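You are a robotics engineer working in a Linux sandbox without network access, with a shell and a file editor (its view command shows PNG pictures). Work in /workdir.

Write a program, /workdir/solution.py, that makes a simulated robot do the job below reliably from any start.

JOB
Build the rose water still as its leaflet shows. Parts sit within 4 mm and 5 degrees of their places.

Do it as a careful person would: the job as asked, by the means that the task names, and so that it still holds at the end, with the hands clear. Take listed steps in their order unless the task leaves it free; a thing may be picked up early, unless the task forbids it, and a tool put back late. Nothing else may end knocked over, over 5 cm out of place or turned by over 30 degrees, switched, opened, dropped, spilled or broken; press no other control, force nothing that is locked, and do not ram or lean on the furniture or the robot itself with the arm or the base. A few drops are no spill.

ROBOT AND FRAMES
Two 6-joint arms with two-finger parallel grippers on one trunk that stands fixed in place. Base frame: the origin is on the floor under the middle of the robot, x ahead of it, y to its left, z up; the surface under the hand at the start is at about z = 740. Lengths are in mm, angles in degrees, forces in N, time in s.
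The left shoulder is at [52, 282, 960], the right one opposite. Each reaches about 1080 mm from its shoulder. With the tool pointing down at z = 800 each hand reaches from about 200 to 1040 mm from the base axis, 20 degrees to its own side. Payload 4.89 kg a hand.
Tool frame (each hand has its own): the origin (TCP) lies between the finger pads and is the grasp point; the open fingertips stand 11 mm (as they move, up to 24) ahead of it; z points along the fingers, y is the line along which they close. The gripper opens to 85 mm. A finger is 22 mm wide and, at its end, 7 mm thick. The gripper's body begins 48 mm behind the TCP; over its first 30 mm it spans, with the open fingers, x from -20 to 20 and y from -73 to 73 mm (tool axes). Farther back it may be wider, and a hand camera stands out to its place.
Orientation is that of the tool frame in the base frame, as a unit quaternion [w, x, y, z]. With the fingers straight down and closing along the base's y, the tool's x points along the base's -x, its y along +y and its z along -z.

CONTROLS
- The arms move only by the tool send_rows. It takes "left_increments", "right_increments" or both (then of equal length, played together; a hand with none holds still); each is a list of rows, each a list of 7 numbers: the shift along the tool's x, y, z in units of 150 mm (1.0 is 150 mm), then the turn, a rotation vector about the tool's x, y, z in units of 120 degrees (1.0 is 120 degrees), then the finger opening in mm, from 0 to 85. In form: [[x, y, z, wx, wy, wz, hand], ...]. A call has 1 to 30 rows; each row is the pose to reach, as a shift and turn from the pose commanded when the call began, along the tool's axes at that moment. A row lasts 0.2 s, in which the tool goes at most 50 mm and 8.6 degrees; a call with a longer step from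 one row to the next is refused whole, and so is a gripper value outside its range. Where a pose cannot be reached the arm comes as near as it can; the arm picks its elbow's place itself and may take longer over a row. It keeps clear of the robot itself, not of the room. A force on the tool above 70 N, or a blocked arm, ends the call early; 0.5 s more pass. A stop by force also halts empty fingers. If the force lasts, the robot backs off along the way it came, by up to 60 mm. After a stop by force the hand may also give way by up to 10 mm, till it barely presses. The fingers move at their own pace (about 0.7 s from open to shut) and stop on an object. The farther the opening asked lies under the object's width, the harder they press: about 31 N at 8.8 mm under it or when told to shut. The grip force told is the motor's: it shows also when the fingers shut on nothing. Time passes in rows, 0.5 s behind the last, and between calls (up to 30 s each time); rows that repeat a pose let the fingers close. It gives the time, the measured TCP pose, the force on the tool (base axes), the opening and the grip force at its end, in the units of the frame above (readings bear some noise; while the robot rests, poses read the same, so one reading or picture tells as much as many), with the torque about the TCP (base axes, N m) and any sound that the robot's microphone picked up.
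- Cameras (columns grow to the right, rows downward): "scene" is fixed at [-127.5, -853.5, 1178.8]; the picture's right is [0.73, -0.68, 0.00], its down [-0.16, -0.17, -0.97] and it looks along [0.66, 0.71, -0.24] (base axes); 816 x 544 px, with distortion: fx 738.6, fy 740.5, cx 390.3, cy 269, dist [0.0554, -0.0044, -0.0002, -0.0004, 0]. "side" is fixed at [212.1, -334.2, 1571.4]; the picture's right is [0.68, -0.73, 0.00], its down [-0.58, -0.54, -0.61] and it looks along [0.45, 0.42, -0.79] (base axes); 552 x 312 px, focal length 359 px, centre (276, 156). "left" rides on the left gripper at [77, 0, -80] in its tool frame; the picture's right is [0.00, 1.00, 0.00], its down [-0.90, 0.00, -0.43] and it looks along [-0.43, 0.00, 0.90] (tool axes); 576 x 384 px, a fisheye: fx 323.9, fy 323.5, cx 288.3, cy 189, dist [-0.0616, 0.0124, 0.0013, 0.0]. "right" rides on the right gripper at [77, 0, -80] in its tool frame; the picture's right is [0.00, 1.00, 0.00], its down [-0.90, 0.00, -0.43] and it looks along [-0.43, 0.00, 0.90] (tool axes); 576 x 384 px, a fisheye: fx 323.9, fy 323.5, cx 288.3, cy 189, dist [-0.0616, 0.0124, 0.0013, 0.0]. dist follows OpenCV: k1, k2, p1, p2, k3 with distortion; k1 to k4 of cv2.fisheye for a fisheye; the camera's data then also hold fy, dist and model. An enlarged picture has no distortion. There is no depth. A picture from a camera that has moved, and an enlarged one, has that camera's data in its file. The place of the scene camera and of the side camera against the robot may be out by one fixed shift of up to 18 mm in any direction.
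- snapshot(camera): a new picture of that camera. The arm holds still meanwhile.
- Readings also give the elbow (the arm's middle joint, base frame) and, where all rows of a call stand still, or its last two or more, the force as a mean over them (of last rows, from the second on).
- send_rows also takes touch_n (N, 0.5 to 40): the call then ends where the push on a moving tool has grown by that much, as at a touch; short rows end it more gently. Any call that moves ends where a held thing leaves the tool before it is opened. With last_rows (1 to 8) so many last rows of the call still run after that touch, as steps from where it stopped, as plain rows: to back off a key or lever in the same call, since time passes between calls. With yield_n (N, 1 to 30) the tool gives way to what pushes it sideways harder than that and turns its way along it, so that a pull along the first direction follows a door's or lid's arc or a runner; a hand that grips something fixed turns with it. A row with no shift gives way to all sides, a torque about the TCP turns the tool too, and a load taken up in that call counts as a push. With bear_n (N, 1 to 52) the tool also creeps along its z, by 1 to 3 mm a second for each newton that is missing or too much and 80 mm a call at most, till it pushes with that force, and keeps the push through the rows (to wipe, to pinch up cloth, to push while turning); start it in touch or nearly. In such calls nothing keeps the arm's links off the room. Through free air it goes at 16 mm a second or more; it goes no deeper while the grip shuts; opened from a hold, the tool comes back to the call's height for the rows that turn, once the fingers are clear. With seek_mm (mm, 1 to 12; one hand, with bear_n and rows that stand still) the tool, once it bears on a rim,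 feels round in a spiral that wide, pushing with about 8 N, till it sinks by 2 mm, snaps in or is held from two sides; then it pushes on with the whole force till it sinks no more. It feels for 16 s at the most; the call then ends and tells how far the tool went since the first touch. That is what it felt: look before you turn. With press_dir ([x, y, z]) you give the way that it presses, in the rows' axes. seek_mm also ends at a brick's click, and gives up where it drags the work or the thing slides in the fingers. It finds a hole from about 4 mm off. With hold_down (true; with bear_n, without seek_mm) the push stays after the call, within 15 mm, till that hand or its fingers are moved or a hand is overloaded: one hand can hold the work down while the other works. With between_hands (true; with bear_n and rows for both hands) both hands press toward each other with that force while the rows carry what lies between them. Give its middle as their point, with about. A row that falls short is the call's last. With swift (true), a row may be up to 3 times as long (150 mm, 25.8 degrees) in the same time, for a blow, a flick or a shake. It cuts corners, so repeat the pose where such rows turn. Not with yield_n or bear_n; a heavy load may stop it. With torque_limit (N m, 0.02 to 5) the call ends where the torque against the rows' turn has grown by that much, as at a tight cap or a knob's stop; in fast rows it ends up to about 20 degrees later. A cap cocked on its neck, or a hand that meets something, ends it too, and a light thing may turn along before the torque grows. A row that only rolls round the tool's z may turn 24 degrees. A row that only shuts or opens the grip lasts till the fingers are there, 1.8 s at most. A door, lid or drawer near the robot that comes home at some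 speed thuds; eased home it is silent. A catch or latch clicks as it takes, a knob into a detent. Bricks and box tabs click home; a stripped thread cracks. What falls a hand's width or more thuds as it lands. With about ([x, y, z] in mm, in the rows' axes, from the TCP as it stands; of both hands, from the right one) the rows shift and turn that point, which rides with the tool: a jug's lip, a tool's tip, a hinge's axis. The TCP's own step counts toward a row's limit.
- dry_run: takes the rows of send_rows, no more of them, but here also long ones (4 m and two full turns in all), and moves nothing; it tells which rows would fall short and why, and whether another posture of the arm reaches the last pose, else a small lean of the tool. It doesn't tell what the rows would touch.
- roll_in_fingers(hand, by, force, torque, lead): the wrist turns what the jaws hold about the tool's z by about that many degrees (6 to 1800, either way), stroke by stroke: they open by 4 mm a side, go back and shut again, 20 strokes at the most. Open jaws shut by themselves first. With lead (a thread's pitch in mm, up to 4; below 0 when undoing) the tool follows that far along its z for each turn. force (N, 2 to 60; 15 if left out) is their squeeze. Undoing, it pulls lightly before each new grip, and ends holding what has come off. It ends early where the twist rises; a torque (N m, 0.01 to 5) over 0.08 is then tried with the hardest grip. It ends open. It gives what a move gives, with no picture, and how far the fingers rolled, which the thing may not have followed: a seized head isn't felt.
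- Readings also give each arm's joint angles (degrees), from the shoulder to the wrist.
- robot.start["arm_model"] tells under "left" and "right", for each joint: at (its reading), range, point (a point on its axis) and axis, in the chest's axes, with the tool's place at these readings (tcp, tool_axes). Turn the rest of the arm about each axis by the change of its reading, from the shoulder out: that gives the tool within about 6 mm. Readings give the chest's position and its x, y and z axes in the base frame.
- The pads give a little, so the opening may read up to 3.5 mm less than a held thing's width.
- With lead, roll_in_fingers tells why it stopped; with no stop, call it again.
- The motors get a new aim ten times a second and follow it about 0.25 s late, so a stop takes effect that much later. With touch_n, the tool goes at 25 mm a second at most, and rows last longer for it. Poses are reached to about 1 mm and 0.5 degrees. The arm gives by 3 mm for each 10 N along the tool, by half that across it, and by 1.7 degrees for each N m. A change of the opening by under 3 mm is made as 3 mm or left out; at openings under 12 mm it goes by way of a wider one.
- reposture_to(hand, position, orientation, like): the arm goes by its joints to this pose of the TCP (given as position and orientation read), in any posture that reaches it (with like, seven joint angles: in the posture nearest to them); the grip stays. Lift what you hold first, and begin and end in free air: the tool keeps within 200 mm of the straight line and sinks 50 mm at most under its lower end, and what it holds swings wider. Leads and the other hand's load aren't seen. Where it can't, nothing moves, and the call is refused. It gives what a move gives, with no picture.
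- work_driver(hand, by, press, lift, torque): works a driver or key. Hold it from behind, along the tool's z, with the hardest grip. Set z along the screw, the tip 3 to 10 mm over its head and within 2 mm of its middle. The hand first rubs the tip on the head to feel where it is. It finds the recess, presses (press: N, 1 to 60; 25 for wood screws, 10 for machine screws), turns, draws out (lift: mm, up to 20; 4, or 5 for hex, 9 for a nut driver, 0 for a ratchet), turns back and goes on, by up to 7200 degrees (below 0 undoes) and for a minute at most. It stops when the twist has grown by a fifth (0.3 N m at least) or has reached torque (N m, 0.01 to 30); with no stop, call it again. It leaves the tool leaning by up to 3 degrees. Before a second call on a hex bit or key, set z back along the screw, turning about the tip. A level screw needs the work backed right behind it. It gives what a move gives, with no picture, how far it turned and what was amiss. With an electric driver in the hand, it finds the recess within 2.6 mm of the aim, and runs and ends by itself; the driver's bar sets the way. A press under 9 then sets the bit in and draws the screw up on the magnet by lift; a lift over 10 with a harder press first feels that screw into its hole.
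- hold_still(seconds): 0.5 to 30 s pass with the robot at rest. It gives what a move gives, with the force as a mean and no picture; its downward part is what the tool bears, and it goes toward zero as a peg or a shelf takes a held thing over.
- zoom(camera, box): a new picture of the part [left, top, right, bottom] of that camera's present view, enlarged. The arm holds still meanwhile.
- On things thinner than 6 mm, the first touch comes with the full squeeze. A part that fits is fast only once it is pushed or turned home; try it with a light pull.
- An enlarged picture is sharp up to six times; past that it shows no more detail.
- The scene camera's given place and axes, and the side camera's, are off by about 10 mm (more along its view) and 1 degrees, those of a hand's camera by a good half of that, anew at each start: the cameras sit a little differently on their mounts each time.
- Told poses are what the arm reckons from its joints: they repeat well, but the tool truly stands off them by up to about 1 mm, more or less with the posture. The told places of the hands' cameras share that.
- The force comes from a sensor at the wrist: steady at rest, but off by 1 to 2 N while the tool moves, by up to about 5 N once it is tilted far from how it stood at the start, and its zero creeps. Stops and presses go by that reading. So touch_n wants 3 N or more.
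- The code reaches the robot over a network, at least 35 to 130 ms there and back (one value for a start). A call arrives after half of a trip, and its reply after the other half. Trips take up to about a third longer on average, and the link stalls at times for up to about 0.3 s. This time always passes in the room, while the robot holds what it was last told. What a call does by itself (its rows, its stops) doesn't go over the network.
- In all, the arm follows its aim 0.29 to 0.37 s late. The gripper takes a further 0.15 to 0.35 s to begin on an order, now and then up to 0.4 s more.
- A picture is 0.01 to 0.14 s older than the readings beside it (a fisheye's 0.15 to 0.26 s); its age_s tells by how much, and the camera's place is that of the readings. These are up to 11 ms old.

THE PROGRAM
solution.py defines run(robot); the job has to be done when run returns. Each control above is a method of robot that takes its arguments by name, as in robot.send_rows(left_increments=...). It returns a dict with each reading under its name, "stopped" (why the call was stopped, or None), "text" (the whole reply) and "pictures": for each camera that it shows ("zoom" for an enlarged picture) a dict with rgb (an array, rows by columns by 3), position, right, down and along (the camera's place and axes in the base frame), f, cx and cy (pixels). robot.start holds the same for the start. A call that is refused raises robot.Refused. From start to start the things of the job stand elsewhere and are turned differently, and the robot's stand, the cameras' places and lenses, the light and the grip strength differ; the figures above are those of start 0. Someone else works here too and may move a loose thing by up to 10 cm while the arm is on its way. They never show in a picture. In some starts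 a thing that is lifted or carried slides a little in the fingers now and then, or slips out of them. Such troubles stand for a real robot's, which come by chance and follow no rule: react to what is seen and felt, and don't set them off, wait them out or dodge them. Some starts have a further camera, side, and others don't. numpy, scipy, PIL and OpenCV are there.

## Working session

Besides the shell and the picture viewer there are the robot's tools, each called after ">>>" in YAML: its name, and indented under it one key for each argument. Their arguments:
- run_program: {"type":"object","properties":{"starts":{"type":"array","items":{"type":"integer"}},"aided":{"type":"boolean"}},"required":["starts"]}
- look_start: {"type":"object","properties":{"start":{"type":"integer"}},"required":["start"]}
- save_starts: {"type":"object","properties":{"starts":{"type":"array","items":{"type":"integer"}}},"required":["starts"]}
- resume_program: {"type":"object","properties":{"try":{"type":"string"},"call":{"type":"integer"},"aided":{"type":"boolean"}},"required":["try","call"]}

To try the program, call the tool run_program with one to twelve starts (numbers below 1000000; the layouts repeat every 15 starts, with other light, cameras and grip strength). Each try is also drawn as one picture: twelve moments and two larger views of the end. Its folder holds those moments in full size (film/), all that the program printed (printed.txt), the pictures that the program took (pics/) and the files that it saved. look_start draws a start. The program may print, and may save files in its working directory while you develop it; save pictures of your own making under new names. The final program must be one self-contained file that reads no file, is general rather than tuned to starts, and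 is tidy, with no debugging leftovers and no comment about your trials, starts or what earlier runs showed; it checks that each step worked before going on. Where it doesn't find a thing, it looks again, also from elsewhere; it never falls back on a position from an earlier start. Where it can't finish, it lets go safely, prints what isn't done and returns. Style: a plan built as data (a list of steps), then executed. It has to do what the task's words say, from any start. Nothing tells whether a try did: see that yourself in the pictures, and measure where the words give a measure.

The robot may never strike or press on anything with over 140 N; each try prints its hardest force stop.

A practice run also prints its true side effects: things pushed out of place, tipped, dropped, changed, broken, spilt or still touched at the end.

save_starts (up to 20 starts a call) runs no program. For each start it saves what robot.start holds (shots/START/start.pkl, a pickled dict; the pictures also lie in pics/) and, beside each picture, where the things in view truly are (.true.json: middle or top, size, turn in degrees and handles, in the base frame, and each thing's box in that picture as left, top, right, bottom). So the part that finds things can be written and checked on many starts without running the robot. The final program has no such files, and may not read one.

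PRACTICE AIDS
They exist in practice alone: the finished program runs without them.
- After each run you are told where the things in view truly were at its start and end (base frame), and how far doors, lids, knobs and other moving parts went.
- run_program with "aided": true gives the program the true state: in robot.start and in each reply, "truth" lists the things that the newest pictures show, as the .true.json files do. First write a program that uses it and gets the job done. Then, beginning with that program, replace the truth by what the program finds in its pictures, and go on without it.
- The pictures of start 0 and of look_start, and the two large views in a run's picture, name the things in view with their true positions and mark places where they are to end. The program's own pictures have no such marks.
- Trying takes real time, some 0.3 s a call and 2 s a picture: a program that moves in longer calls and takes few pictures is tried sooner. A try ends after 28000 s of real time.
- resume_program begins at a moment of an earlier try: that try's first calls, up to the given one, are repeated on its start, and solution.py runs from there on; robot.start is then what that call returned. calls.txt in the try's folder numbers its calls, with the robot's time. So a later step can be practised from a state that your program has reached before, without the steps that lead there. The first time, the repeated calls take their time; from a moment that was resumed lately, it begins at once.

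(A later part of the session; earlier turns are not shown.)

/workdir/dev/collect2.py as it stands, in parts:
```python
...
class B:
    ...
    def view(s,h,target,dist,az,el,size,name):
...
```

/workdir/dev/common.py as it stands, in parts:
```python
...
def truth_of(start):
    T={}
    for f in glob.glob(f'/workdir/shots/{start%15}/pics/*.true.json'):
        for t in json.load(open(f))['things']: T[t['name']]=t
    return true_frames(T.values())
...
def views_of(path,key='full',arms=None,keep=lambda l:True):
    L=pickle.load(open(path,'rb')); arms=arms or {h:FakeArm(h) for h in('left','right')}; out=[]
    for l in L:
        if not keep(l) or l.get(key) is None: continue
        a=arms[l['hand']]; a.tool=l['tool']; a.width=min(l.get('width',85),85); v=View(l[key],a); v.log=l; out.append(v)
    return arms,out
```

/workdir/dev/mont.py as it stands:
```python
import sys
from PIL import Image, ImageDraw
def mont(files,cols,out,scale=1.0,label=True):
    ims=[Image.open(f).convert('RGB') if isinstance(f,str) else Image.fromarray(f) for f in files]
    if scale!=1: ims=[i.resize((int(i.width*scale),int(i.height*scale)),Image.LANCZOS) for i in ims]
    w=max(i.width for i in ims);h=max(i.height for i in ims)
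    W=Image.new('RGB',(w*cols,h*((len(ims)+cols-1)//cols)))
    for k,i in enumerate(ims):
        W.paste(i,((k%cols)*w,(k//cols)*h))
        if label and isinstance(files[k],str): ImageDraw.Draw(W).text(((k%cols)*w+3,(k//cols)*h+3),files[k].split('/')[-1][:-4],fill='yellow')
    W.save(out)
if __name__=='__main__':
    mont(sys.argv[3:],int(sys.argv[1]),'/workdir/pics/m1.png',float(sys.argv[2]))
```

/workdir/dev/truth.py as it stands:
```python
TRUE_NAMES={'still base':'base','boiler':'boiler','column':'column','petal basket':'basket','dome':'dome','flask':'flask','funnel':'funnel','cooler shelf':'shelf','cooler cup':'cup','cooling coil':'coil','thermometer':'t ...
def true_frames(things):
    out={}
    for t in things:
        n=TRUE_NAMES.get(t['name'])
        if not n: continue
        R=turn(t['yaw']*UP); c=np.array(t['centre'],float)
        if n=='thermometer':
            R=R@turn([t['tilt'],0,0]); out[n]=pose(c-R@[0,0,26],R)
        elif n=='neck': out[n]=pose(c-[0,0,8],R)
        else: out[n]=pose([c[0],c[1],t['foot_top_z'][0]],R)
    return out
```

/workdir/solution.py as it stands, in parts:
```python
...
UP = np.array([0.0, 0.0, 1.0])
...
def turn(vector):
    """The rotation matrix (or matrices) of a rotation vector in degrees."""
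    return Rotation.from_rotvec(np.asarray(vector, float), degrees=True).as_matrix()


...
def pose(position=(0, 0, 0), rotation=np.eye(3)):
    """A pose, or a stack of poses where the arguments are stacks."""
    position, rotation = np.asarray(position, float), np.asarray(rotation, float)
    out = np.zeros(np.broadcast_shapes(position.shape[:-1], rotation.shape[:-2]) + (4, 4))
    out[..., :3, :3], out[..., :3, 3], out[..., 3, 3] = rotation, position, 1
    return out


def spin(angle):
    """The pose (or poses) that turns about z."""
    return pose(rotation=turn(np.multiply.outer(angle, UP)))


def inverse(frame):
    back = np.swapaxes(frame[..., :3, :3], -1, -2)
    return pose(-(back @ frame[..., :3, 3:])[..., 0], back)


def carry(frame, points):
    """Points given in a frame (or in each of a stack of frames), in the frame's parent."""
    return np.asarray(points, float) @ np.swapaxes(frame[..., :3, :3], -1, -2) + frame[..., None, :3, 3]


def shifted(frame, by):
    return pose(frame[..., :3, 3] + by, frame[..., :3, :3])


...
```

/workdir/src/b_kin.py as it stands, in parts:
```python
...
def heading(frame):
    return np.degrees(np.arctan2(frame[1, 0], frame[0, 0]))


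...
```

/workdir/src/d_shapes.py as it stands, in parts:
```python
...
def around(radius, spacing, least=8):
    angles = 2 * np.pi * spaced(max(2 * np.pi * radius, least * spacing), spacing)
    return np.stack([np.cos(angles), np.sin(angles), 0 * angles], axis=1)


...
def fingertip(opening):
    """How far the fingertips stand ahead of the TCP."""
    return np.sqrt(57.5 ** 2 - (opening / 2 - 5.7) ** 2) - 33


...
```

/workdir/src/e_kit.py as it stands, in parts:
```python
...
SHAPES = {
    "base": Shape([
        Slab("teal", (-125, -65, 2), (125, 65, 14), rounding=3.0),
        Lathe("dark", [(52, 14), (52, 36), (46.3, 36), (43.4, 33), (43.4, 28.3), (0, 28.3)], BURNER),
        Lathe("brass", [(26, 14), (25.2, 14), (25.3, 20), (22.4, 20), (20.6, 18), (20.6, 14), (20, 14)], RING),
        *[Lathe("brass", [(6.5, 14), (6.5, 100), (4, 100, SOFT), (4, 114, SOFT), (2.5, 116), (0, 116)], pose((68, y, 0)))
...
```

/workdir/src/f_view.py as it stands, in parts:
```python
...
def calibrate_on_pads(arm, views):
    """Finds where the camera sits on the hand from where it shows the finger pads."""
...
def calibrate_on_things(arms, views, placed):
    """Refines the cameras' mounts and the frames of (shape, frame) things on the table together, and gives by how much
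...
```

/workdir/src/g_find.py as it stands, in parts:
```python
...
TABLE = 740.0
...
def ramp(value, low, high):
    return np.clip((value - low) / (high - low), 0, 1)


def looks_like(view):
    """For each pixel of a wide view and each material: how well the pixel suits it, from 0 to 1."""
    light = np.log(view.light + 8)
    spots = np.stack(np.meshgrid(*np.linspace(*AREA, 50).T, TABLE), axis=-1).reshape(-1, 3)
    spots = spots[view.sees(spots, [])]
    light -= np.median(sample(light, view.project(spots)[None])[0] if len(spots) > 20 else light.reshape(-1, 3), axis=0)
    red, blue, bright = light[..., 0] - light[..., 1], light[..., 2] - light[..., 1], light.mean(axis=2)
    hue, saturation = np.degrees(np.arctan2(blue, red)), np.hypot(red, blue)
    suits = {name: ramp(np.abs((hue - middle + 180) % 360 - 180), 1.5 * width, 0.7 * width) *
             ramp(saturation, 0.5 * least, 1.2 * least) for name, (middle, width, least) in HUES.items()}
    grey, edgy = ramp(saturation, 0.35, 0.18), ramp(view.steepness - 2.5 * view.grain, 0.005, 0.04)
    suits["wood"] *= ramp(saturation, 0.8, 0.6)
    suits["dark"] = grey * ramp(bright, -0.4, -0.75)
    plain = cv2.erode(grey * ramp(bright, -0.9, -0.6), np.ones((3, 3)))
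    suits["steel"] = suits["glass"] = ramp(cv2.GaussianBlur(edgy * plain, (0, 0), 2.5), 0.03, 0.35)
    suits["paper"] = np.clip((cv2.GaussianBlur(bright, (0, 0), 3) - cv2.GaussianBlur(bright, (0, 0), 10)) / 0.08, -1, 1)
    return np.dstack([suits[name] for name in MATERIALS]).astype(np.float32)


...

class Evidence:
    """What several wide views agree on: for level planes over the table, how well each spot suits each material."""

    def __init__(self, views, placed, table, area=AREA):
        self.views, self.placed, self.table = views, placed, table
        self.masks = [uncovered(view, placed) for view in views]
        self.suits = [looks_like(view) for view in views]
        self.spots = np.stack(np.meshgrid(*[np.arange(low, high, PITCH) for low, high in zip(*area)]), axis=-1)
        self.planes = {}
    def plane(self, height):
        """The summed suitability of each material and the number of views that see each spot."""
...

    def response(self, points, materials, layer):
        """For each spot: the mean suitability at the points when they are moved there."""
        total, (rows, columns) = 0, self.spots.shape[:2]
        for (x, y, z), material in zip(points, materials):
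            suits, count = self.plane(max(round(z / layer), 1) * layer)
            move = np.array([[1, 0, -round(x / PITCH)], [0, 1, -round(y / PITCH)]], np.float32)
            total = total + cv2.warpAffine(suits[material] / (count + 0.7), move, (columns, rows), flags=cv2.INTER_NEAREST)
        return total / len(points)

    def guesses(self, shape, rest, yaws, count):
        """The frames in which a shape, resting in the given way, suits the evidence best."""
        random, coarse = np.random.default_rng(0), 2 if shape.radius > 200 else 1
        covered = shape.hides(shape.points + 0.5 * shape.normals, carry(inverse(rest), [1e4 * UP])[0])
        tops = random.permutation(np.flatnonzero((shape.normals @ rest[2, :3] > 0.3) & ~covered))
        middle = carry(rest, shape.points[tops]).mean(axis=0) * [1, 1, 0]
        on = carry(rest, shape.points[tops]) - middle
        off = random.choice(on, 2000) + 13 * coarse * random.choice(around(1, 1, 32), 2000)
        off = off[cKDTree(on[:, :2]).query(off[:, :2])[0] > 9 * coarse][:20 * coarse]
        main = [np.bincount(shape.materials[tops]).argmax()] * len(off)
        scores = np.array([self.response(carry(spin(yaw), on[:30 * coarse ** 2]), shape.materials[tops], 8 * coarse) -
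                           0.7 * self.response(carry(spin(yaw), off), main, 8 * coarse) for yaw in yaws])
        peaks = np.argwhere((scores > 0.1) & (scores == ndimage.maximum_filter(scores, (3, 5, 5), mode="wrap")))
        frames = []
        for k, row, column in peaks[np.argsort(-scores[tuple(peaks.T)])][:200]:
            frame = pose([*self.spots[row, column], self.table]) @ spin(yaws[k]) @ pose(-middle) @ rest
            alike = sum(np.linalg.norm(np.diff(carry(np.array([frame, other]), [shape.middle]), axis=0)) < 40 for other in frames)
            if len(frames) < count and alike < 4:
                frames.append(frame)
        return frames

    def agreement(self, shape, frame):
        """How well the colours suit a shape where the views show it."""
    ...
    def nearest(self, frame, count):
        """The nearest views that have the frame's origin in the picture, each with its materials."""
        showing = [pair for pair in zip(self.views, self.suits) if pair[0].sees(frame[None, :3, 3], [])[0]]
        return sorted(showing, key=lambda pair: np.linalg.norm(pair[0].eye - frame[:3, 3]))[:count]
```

```bash
cd /workdir && df -h . | tail -1
cat >> src/e_kit.py <<'E'

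ROUND = spin(np.arange(0, 360, 15))
SYMMETRY = {name: ROUND for name in ("boiler", "column", "dome", "basket", "flask", "funnel", "cup", "coil", "thermometer")}
SYMMETRY.update({"shelf": spin(np.array([0, 180])), "neck": spin(np.array([0]))})

Rest = namedtuple("Rest", "frame yaws")


def resting(name, tilt=0, step=360, span=(0, 360), lift=0):
    """A way for a thing to rest on the table, tilted about its x axis, and the turns in which to look for it."""
    tilted = pose(rotation=turn([tilt, 0, 0]))
    lowest = carry(tilted, SHAPES[name].points)[:, 2].min() if tilt else 0
    return Rest(shifted(tilted, (lift - lowest) * UP), np.arange(*span, step))


# How the things are laid out, and how else a part may come to lie.
LAID_OUT = {name: resting(name) for name in ("boiler", "column", "dome", "basket", "flask", "funnel", "cup")}
LAID_OUT.update({
    "base": resting("base", step=10),
    "leaflet": resting("leaflet", step=5, span=(-135, -44)),
    "neck block": resting("neck block", step=10),
    "coil block": resting("coil block", step=10, span=(0, 180)),
    "neck": resting("neck", step=10, lift=50),
    "coil": resting("coil", lift=22),
    "shelf": resting("shelf", step=10, span=(0, 180), lift=12),
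    "thermometer": resting("thermometer", 71, step=20)})
FALLEN = {name: [resting(name, tilt, step=20) for tilt in tilts] for name, tilts in {
    "boiler": [90], "column": [90], "dome": [90, 116], "basket": [90], "flask": [90], "funnel": [66], "cup": [90],
    "coil": [90], "neck": [90, -90]}.items()}
FALLEN["shelf"] = [resting("shelf", step=10, span=(0, 180))]

Grip = namedtuple("Grip", "tool width cost")
LEANS = 0, 15, -15, 30, -30, 45, -45, 60, -60
PAD_DEPTH = 7.0


def grips(width, low, leans=LEANS, site=np.eye(4), cost=0.0):
    """Grips across the z axis of a site on a part, leaning about the closing line, with the pads' ends at a height."""
    found = []
    for lean in leans:
        rise = low + 5 + (PAD_DEPTH - 5) * np.cos(np.radians(lean)) + 6 * abs(np.sin(np.radians(lean)))
        tool = site @ pose(rise * UP, turn([0, 180 - lean, 0])) @ pose((PAD_DEPTH - fingertip(width)) * UP)
        found.append(Grip(tool, width, cost + abs(lean) / 100))
    return found


GRIPS = {
    "boiler": grips(56.8, 51.5),
    "column": grips(56.8, 26),
    "dome": grips(22.8, 44.5),
    "basket": grips(14.0, 37.5),
    "flask": grips(20.8, 45.5),
    "funnel": grips(34.0, 17),
    "shelf": grips(54.0, -4, site=spin(90)) + grips(54.0, 2.5, site=spin(90), cost=1.0),
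    "cup": grips(56.8, 32),
    "coil": grips(22.8, 68.5),
    "neck": [grip for roll in (0, 15, -15, 30, -30, 45, -45) for about in (0, 180) for grip in
             grips(11.4, -10, (0, 15, -15, 30, -30), pose((-5, 0, 27.5), turn([roll, 0, 0])) @ spin(about), abs(roll) / 60)],
    "thermometer": grips(32.0, 36, (40, 50, 60, 70)) + grips(32.0, 36, (-40, -55, -70), cost=2.0),
}

# The leaflet's steps. In each joint a point of the part comes to lie on a point of a thing that is already in place.
Joint = namedtuple("Joint", "point seat seat_point")
Step = namedtuple("Step", "part joints")
PLAN = [
    Step("boiler", [Joint((0, 0, 0), "base", (-62, 0, 28))]),
    Step("flask", [Joint((0, 0, 0), "base", (68, 0, 14))]),
    Step("column", [Joint((0, 0, 8), "boiler", (0, 0, 65))]),
    Step("funnel", [Joint((0, 0, 12), "flask", (0, 0, 55))]),
    Step("basket", [Joint((0, 0, 0), "column", (0, 0, 14))]),
    Step("dome", [Joint((0, 0, 8), "column", (0, 0, 48))]),
    Step("shelf", [Joint((0, -48, 0), "base", (68, -48, 100)), Joint((0, 48, 0), "base", (68, 48, 100))]),
    Step("cup", [Joint((0, 0, 6), "shelf", (0, 0, 8))]),
    Step("coil", [Joint((0, 0, 20), "cup", (0, 0, 10))]),
    Step("neck", [Joint((-65, 0, 0), "dome", (0, 0, 58)), Joint((65, 0, -8), "coil", (0, 0, 84))]),
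    Step("thermometer", [Joint((0, 0, 36), "neck", (-65, 0, 35))]),
]
E
python3 - <<'E'
s=open('/workdir/src/g_find.py').read()
s+='''

def overlap(first, second):
    """The share of one (shape, frame) thing's surface that lies within the other's solids."""
    points, inside = carry(inverse(second[1]) @ first[1], first[0].points[::5]), False
    for solid, hull in zip(second[0].solids, second[0].hulls):
        local, corners = carry(inverse(solid.frame), points), carry(inverse(solid.frame), hull)
        inside = inside | np.all((local > corners.min(axis=0) - 1) & (local < corners.max(axis=0) + 1), axis=1)
    return np.mean(inside)


def clash(first, second):
    return max(overlap(first, second), overlap(second, first)) > 0.35


def loose_spread(name, frame, shift, angle):
    """How a thing that rests on the table may be off: the turn of a round one that stands does not count."""
    stands = SYMMETRY.get(name) is ROUND and abs(frame[2, 2]) > 0.99
    return shift, shift, 0, 0, 0, 0 if stands else angle


class Scene:
    """What is known of the table: where the things are, which parts are fitted, and what else stands about."""

    def __init__(self):
        self.table = TABLE
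        self.frames = {}
        self.fitted = []
        self.clutter = np.zeros((0, 3))

    def placed(self, *without):
        return [(SHAPES[name], frame) for name, frame in self.frames.items() if name not in without]

    def missing(self):
        return [name for name in LAID_OUT if name not in self.frames]

    def goal(self, step):
        """The frame that the step's part has when it is fitted."""
        own = np.array([joint.point for joint in step.joints], float)
        seats = np.array([carry(self.frames[joint.seat], [joint.seat_point])[0] for joint in step.joints])
        yaws = [np.degrees(np.arctan2(*(ends[-1] - ends[0])[1::-1])) for ends in (seats, own)]
        return pose(seats.mean(axis=0)) @ spin(yaws[0] - yaws[1]) @ pose(-own.mean(axis=0))

    def move_still(self, base):
        """Moves the base to a frame, and the fitted parts with it."""
        change = base @ inverse(self.frames["base"])
        self.frames.update({name: change @ self.frames[name] for name in ["base", *self.fitted]})

    def search(self, evidence, names, least, fallen=False):
        """Looks for things and takes the most convincing finds that do not stand in each other's way."""
        finds = []
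        for name in names:
            shape = SHAPES[name]
            for rest in [LAID_OUT[name]] + (FALLEN.get(name, []) if fallen else []):
                for guess in evidence.guesses(shape, rest.frame, rest.yaws, 8):
                    views = [view for view, _ in evidence.nearest(guess, 4)]
                    if len(views) > 1 and not any(clash((shape, guess), thing) for thing in self.placed()):
                        spread = loose_spread(name, guess, 3 + shape.radius / 35, 0.45 * np.ptp(rest.yaws[:2]))
                        found = fit(shape, guess, views, self.placed(), spread)
                        finds.append((found.support * min(evidence.agreement(shape, found.frame) / 0.65, 1), name, found.frame))
        for quality, name, frame in sorted(finds, key=lambda find: -find[0]):
            if quality > least and name not in self.frames:
                if not any(clash((SHAPES[name], frame), thing) for thing in self.placed()):
                    self.frames[name] = frame
                    self.note(name, quality, finds)

    def note(self, name, quality, finds):
        pass

    def calibrate(self, arms, views):
        names = [name for name in self.frames if name not in ("leaflet", "shelf rest")]
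        placed, rise = calibrate_on_things(arms, views, [(SHAPES[name], self.frames[name]) for name in names])
        self.table += rise
        self.frames = {name: shifted(frame, rise * UP) for name, frame in self.frames.items()}
        self.frames.update({name: frame for name, (_, frame) in zip(names, placed)})

    def map_clutter(self, views):
        """Notes the points over the table at which the views agree on something that is none of the known things."""
        evidence, points = Evidence(views, self.placed(), self.table), []
        for height in range(24, 300, 16):
            suits, count = evidence.plane(height)
            solid = (count > 2.5) & (suits[:6].sum(axis=0) + 0.5 * suits[6] + 0.5 * suits[8] > 0.8 * count)
            solid = ndimage.binary_opening(solid, np.ones((2, 2)))
            points.append(np.insert(evidence.spots[solid], 2, self.table + height, axis=1))
        self.clutter = np.vstack(points)
'''
open('/workdir/src/g_find.py','w').write(s)
E
cat > dev/t9.py <<'E'
exec(open('dev/common.py').read())
def note(self,name,q,finds):
    rival=max([a for a,n,f in finds if n==name and np.linalg.norm(f[:3,3]-self.frames[name][:3,3])>12]+[0]); LOG.append('%s %.2f/%.2f'%(name[:6],q,rival))
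Scene.note=note
ims=[]
for s in map(int,sys.argv[1:]):
    arms,VV=views_of(f'runs/009_start{s}/log.pkl'); V=[v for v in VV if not v.log.get('pads')]
    T=truth_of(s); t0=time.time(); LOG=[]; sc=Scene(); A=list(arms.values())
    for a in A: calibrate_on_pads(a,[v for v in VV if v.arm is a])
    ev=Evidence(V,[],sc.table); sc.search(ev,['base'],0.12); sc.calibrate(A,V); ev.table=sc.table; LOG.append('|%.0fs'%(time.time()-t0))
    sc.search(ev,sc.missing(),0.3); LOG.append('|%.0fs'%(time.time()-t0)); sc.calibrate(A,V)
    if sc.missing(): sc.search(Evidence(V,sc.placed(),sc.table),sc.missing(),0.2)
    LOG.append('|%.0fs'%(time.time()-t0)); sc.map_clutter(V); LOG.append('|%.0fs'%(time.time()-t0))
    print(s,'table %.1f'%sc.table,*LOG); print('   missing',sc.missing(),'err',{n:round(np.linalg.norm((carry(f,[SHAPES[n].middle])-carry(T[n],[SHAPES[n].middle]))[0,:2]),1) for n,f in sc.frames.items() if n in T and np.linalg.norm((carry(f,[SHAPES[n].middle])-carry(T[n],[SHAPES[n].middle]))[0,:2])>1.5})
    im=np.full((480,700,3),255,np.uint8); P=lambda p:(np.c_[(750-p[:,1])/2,(1255-p[:,0])/2]).astype(int)
    for sh,f in sc.placed():
        for u in P(carry(f,sh.points[::3])): cv2.circle(im,tuple(u),0,(170,170,170))
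    for u,z in zip(P(sc.clutter),sc.clutter[:,2]-sc.table): cv2.circle(im,tuple(u),1,(255,0,0) if z>120 else (0,160,0) if z>60 else (0,0,255),-1)
    ims.append(im)
mont(ims,2,'pics/m1.png',0.9)
E
rm -f pics/m1.png; python3 dev/t9.py 15 16 21 22 24 25
```

```text
/dev/vda        252G  2.0G   80G   3% /
15 table 738.2 base 0.35/0.08 |4s shelf 0.60/0.00 dome 0.60/0.27 boiler 0.51/0.14 cup 0.51/0.02 basket 0.48/0.16 column 0.46/0.17 neck 0.46/0.10 coil b 0.46/0.36 coil 0.43/0.10 leafle 0.40/0.26 funnel 0.35/0.25 |17s flask 0.24/0.12 |23s |26s
   missing ['neck block', 'thermometer'] err {'coil block': np.float64(476.9), 'flask': np.float64(2.7)}
16 table 739.6 base 0.41/0.12 |4s shelf 0.66/0.00 dome 0.62/0.28 neck b 0.58/0.24 cup 0.55/0.02 boiler 0.53/0.07 neck 0.51/0.17 column 0.45/0.21 basket 0.44/0.17 coil 0.43/0.14 leafle 0.38/0.27 flask 0.38/0.16 funnel 0.38/0.21 |16s coil b 0.59/0.22 |20s |23s
   missing ['thermometer'] err {}
21 table 739.0 base 0.40/0.08 |4s shelf 0.70/0.00 coil b 0.57/0.53 dome 0.54/0.22 neck b 0.52/0.28 coil 0.48/0.10 boiler 0.46/0.08 cup 0.46/0.03 neck 0.44/0.19 leafle 0.38/0.25 funnel 0.37/0.25 basket 0.37/0.12 column 0.36/0.23 flask 0.35/0.10 |17s thermo 0.23/0.18 |23s |25s
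   missing [] err {'thermometer': np.float64(4.7)}
22 table 739.8 base 0.45/0.17 |4s shelf 0.63/0.00 neck b 0.58/0.32 boiler 0.56/0.09 coil b 0.54/0.49 dome 0.54/0.21 cup 0.48/0.02 column 0.48/0.26 neck 0.48/0.18 basket 0.45/0.21 leafle 0.41/0.24 funnel 0.40/0.25 flask 0.36/0.11 thermo 0.34/0.15 coil 0.32/0.11 |16s |19s |22s
   missing [] err {'shelf': np.float64(2.0), 'cup': np.float64(2.4), 'funnel': np.float64(1.7), 'flask': np.float64(2.2), 'coil': np.float64(1.5)}
24 table 739.6 base 0.37/0.07 |4s dome 0.61/0.16 boiler 0.58/0.10 shelf 0.57/0.00 neck b 0.53/0.36 coil b 0.51/0.48 basket 0.50/0.17 cup 0.49/0.03 neck 0.47/0.13 column 0.46/0.29 funnel 0.42/0.26 coil 0.41/0.09 leafle 0.41/0.26 thermo 0.37/0.20 |16s flask 0.30/0.10 |21s |23s
   missing [] err {}
25 table 739.7 base 0.40/0.07 |4s shelf 0.67/0.00 dome 0.56/0.24 cup 0.51/0.03 neck b 0.50/0.26 boiler 0.48/0.08 coil 0.46/0.09 basket 0.45/0.17 neck 0.44/0.18 funnel 0.43/0.25 column 0.40/0.24 leafle 0.39/0.21 |16s coil b 0.29/0.21 thermo 0.27/0.16 flask 0.23/0.12 |23s |25s
   missing [] err {'dome': np.float64(2.0), 'coil block': np.float64(879.3), 'thermometer': np.float64(942.0), 'flask': np.float64(4.2)}
```

View /workdir/pics/m1.png

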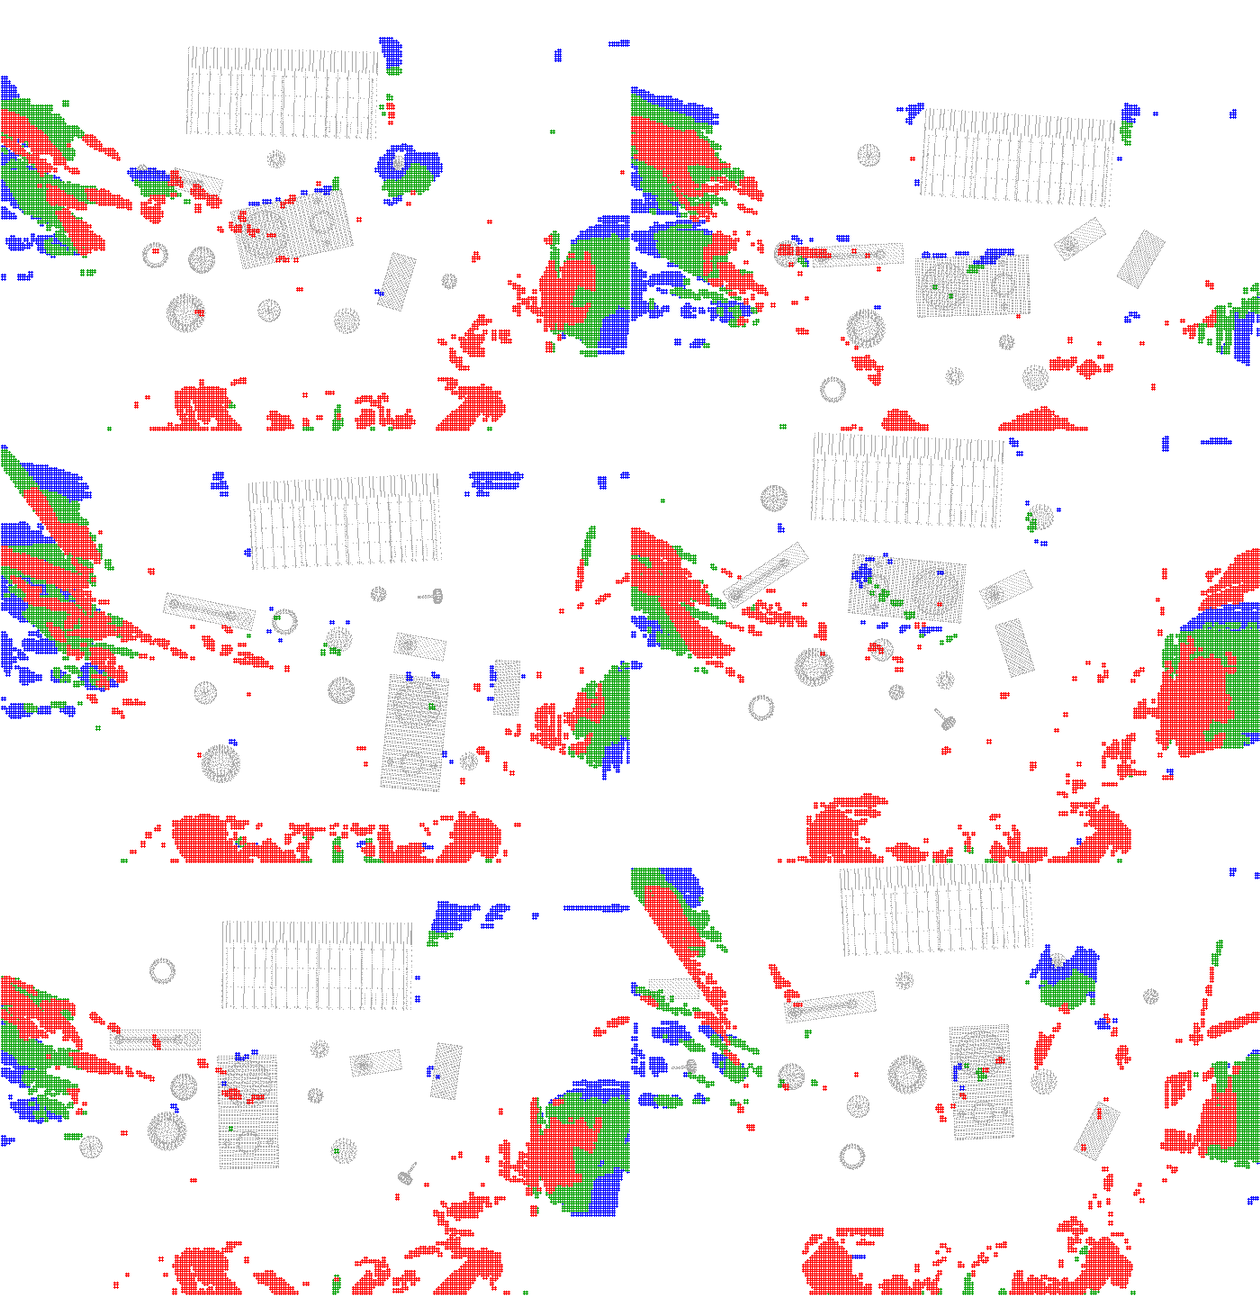

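```bash
cd /workdir && cat > dev/t10.py <<'E'
exec(open('dev/common.py').read())
C=pickle.load(open('dev/cal.pkl','rb')); ims=[]
for s in map(int,sys.argv[2:]):
    arms,V=views_of(f'runs/009_start{s}/log.pkl',keep=lambda l:not l.get('pads'))
    for h in arms: arms[h].mount=C[s][0][h]
    T=C[s][1]; n=sys.argv[1]; S=SHAPES[n]; tab=T['base'][2,3]
    P=[(SHAPES[k],f) for k,f in T.items() if k not in('thermometer','flask')]
    ev=Evidence(V,P,tab); G=ev.guesses(S,*LAID_OUT[n],24); res=[]
    for g in G:
        vs=[v for v,_ in ev.nearest(g,4)]
        f=fit(S,g,vs,P,loose_spread(n,g,4,9))
        e=lambda F:np.linalg.norm(carry(F,[S.middle])-carry(T[n],[S.middle]))
        res.append('%.0f>%.0f/%.0f s%.2f'%(e(g),e(f.frame),(heading(f.frame)-heading(T[n])+180)%360-180,f.support))
    print(s,'true',round(fit(S,T[n],[v for v,_ in ev.nearest(T[n],4)],P,(1,1,0,0,0,1)).support,2),' |'.join(res))
    su,c=ev.plane(16); ims.append(cv2.resize((np.dstack([su[6]/(c+.7)]*3)[::-1,::-1].transpose(1,0,2)[::-1,::-1][::-1,::-1]*255).astype(np.uint8),None,fx=1.6,fy=1.6))
mont(ims,3,'pics/m1.png')
E
rm -f pics/m1.png; python3 dev/t10.py thermometer 15 16 21 22 24 25
```

```text
15 true 0.37 457>459/68 s0.10 |508>511/-7 s0.10 |450>443/-150 s0.16 |9>9/-129 s0.09 |488>485/4 s0.09 |260>254/-137 s0.11 |570>573/-167 s0.13 |556>555/62 s0.12 |12>4/3 s0.25 |483>490/-173 s0.13 |499>504/173 s0.09 |916>909/22 s0.13 |558>553/135 s0.14 |465>467/101 s0.11 |470>470/-55 s0.10 |831>824/-152 s0.19 |369>371/0 s0.05 |451>455/-171 s0.16 |141>149/5 s0.10 |513>510/37 s0.07 |474>471/-165 s0.07 |43>48/65 s0.13 |446>447/-6 s0.11 |565>572/85 s0.13
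16 true 0.33 1123>1127/19 s0.10 |1122>1121/-13 s0.15 |1144>1146/92 s0.10 |585>584/178 s0.09 |262>265/-178 s0.10 |614>610/166 s0.07 |252>256/-178 s0.07 |652>652/159 s0.07 |771>766/142 s0.11 |718>716/156 s0.08 |425>427/-135 s0.14 |269>266/24 s0.07 |663>663/-44 s0.05 |666>666/159 s0.07 |1003>1010/157 s0.09 |248>242/-114 s0.04 |425>429/-100 s0.11 |974>977/-43 s0.07 |24>25/112 s0.14 |425>424/53 s0.15 |425>424/-46 s0.15 |421>415/57 s0.08 |275>277/151 s0.12 |749>746/-92 s0.11
21 true 0.37 365>368/-178 s0.12 |342>346/55 s0.08 |434>424/179 s0.10 |428>431/68 s0.13 |11>10/-136 s0.11 |356>361/62 s0.09 |784>786/119 s0.07 |15>5/-0 s0.23 |922>923/-143 s0.10 |922>918/-174 s0.18 |926>927/158 s0.09 |381>384/98 s0.15 |10>9/-87 s0.12 |449>451/-3 s0.07 |1005>1010/20 s0.09 |385>384/39 s0.15 |173>173/-6 s0.11 |364>366/-153 s0.13 |780>774/-132 s0.10 |381>379/-114 s0.16 |381>387/50 s0.06 |122>130/-17 s0.09 |379>381/-89 s0.13 |65>75/2 s0.12
22 true 0.32 682>677/-157 s0.14 |681>681/35 s0.10 |6>1/-1 s0.33 |796>790/115 s0.15 |83>87/-77 s0.11 |784>785/133 s0.16 |606>605/107 s0.07 |85>92/-36 s0.15 |654>649/179 s0.06 |711>708/-14 s0.13 |693>688/162 s0.12 |84>81/78 s0.14 |635>632/57 s0.05 |18>23/-99 s0.12 |662>658/109 s0.07 |619>621/-135 s0.13 |530>527/-128 s0.17 |805>804/-119 s0.09 |617>620/139 s0.14 |653>653/-129 s0.11 |621>617/-127 s0.16 |602>603/91 s0.12 |531>534/-7 s0.09 |707>709/100 s0.09
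24 true 0.41 8>0/0 s0.41 |668>673/174 s0.11 |502>499/117 s0.09 |932>933/-80 s0.06 |348>346/26 s0.21 |935>937/-122 s0.08 |21>25/87 s0.08 |681>683/-50 s0.14 |528>527/-11 s0.06 |399>401/117 s0.10 |888>887/-105 s0.14 |443>443/123 s0.09 |540>537/-54 s0.13 |354>353/110 s0.11 |451>449/17 s0.09 |416>421/141 s0.08 |467>470/103 s0.09 |354>362/128 s0.10 |394>395/-151 s0.08 |13>17/-85 s0.14 |543>541/103 s0.08 |730>729/-167 s0.11 |339>335/172 s0.13 |379>377/32 s0.13
25 true 0.42 441>437/78 s0.07 |318>322/75 s0.06 |412>409/69 s0.12 |368>367/85 s0.09 |4>5/-117 s0.13 |465>465/72 s0.11 |369>363/-160 s0.16 |423>418/77 s0.08 |11>12/-33 s0.16 |410>412/179 s0.16 |332>329/75 s0.09 |457>459/-154 s0.16 |463>462/-32 s0.14 |932>943/22 s0.28 |439>440/-145 s0.09 |573>573/-161 s0.10 |382>380/-158 s0.10 |461>455/144 s0.09 |601>598/-47 s0.08 |927>933/-27 s0.26 |520>521/80 s0.09 |581>575/-138 s0.15 |505>504/-159 s0.12 |576>576/-166 s0.13
```

View /workdir/pics/m1.png

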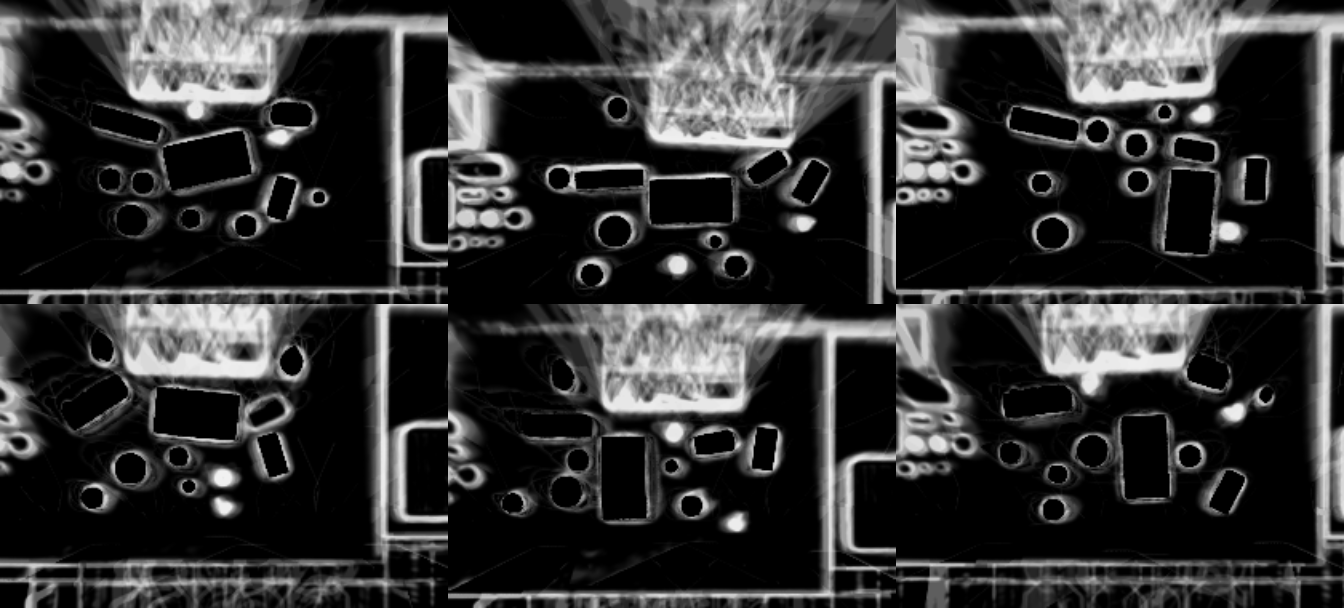

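```bash
cd /workdir && python3 - <<'E'
s=open('/workdir/src/g_find.py').read()
s=s.replace('''    grey, edgy = ramp(saturation, 0.35, 0.18), ramp(view.steepness - 2.5 * view.grain, 0.005, 0.04)
''','''    grey, edgy = ramp(saturation, 0.35, 0.18), ramp(view.steepness - 2.5 * view.grain, 0.008, 0.06)
''')
s=s.replace('''    plain = cv2.erode(grey * ramp(bright, -0.9, -0.6), np.ones((3, 3)))
    suits["steel"] = suits["glass"] = ramp(cv2.GaussianBlur(edgy * plain, (0, 0), 2.5), 0.03, 0.35)
''','''    plain = 1 - cv2.dilate(cv2.morphologyEx(np.maximum(1 - grey, ramp(bright, -0.6, -0.8)), cv2.MORPH_OPEN, np.ones((7, 7))),
                           np.ones((11, 11)))
    suits["steel"] = suits["glass"] = ramp(cv2.GaussianBlur(edgy * plain, (0, 0), 1.5), 0.05, 0.6)
''')
s=s.replace('''    def response(self, points, materials, layer):
        """For each spot: the mean suitability at the points when they are moved there."""''','''    def response(self, points, materials, layer, unseen):
        """For each spot: the mean suitability at the points when they are moved there."""''')
s=s.replace("suits[material] / (count + 0.7), move","(suits[material] + 0.7 * unseen) / (count + 0.7), move")
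a=s.index('        tops = random.permutation'); b=s.index('        peaks = np.argwhere')
s=s[:a]+'''        tops = np.flatnonzero((shape.normals @ rest[2, :3] > 0.3) & ~covered)
        middle = carry(rest, shape.points[tops]).mean(axis=0) * [1, 1, 0]
        on = carry(rest, shape.points[tops]) - middle
        off = random.choice(on, 2000) + 13 * coarse * random.choice(around(1, 1, 32), 2000)
        off = off[cKDTree(on[:, :2]).query(off[:, :2])[0] > 9 * coarse]
        some, off = scattered(on, 24 * coarse ** 2), off[scattered(off, 20 * coarse)]
        main = [np.bincount(shape.materials[tops]).argmax()] * len(off)
        scores = np.array([self.response(carry(spin(yaw), on[some]), shape.materials[tops][some], 8 * coarse, 0.0) -
                           0.7 * self.response(carry(spin(yaw), off), main, 8 * coarse, 0.7) for yaw in yaws])
'''+s[b:]
s=s.replace('''class Evidence:''','''def scattered(points, count):
    """The indices of some of the points that lie far from each other."""
    chosen, gap = [], np.full(len(points), np.inf)
    for _ in range(count):
        chosen.append(np.argmax(gap))
        gap = np.minimum(gap, np.linalg.norm(points - points[chosen[-1]], axis=1))
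    return np.array(chosen)


class Evidence:''')
s=s.replace("(scores > 0.1)","(scores > 0.05)")
open('/workdir/src/g_find.py','w').write(s)
E
sed -i "s/LAID_OUT\[n\],24)/LAID_OUT[n],12)/; s/    ev=Evidence(V,P,tab);/    ev=Evidence(V,P,tab); sc=Scene(); sc.search(ev,['leaflet'],0.3) if 0 else None;/" dev/t10.py; rm -f pics/m1.png; python3 dev/t10.py flask 15 16 21 22 24 25; python3 dev/t10.py thermometer 15 16 21 22 24 25
```

```text
15 true 0.24 9>4/128 s0.24 |140>138/128 s0.09 |159>163/128 s0.06 |166>173/128 s0.15 |596>596/128 s0.08 |100>105/128 s0.06 |122>123/128 s0.08 |125>122/128 s0.08 |55>56/128 s0.10 |146>149/128 s0.15 |597>597/128 s0.13 |278>279/128 s0.06
16 true 0.38 4>0/21 s0.38 |412>406/21 s0.09 |397>396/21 s0.07 |403>403/21 s0.09 |402>399/21 s0.08 |593>599/21 s0.15 |718>723/21 s0.06 |435>435/21 s0.07 |539>536/21 s0.07 |789>794/21 s0.10 |399>397/21 s0.08 |482>481/21 s0.08
21 true 0.35 3>0/-165 s0.36 |615>610/-165 s0.10 |1104>1107/-165 s0.10 |597>592/-165 s0.07 |1049>1047/-165 s0.08 |455>455/-165 s0.08 |910>907/-165 s0.11 |521>519/-165 s0.11 |473>467/-165 s0.08 |513>512/-165 s0.07 |367>367/-165 s0.10 |967>970/-165 s0.09
22 true 0.38 3>2/49 s0.37 |322>318/49 s0.07 |451>454/49 s0.14 |685>685/49 s0.12 |323>326/49 s0.07 |337>334/49 s0.08 |418>416/49 s0.10 |394>396/49 s0.06 |356>353/49 s0.13 |459>461/49 s0.11 |339>337/49 s0.06 |416>412/49 s0.13
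24 true 0.29 4>1/162 s0.30 |702>696/162 s0.14 |175>175/162 s0.09 |197>189/162 s0.13 |107>109/162 s0.08 |118>117/162 s0.07 |90>88/162 s0.09 |188>183/162 s0.10 |82>75/162 s0.06 |104>103/162 s0.10 |236>238/162 s0.11 |176>171/162 s0.07
25 true 0.26 5>4/-57 s0.24 |453>453/-57 s0.07 |109>104/-57 s0.12 |78>77/-57 s0.08 |89>88/-57 s0.07 |167>170/-57 s0.11 |593>605/-57 s0.17 |62>62/-57 s0.07 |499>497/-57 s0.08 |82>83/-57 s0.10 |22>15/-57 s0.15 |560>562/-57 s0.13
15 true 0.37 2>0/-1 s0.38 |32>40/176 s0.16 |31>35/144 s0.17 |256>251/-133 s0.11 |837>837/-117 s0.16 |475>469/-156 s0.14 |831>824/-152 s0.19 |279>278/-40 s0.13 |847>850/-34 s0.26 |843>852/10 s0.25 |268>266/72 s0.14 |444>448/8 s0.08
16 true 0.33 427>428/158 s0.15 |25>29/126 s0.14 |411>410/42 s0.07 |2>0/0 s0.33 |401>400/-55 s0.11 |476>475/-39 s0.11 |24>35/-143 s0.12 |1118>1117/-3 s0.16 |430>433/112 s0.13 |441>440/-171 s0.13 |429>436/86 s0.14 |532>531/157 s0.12
21 true 0.37 4>0/0 s0.37 |26>24/-148 s0.09 |832>833/-106 s0.21 |255>255/-6 s0.11 |29>31/-175 s0.13 |225>221/-173 s0.13 |847>847/-60 s0.20 |848>846/65 s0.14 |16>14/-90 s0.13 |424>424/-154 s0.15 |832>828/147 s0.20 |375>370/-59 s0.14
22 true 0.32 2>1/-1 s0.33 |26>26/-119 s0.13 |90>98/-29 s0.14 |85>90/16 s0.15 |90>93/-92 s0.18 |31>30/169 s0.10 |17>18/63 s0.09 |79>75/143 s0.10 |420>425/44 s0.10 |419>417/-120 s0.12 |714>706/-18 s0.13 |781>782/152 s0.14
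24 true 0.41 3>0/-0 s0.41 |28>27/99 s0.09 |34>35/144 s0.14 |12>16/-38 s0.10 |332>339/-11 s0.18 |450>453/119 s0.16 |450>454/-21 s0.12 |431>432/-61 s0.13 |350>350/89 s0.13 |531>536/120 s0.11 |676>669/-30 s0.23 |325>323/-161 s0.12
25 true 0.42 6>0/-0 s0.42 |24>27/-121 s0.14 |22>29/75 s0.11 |29>27/139 s0.14 |931>937/-18 s0.25 |921>919/-83 s0.20 |996>1002/-54 s0.24 |444>447/-120 s0.15 |468>470/-45 s0.11 |1006>1016/27 s0.25 |339>347/21 s0.09 |399>394/116 s0.10
```

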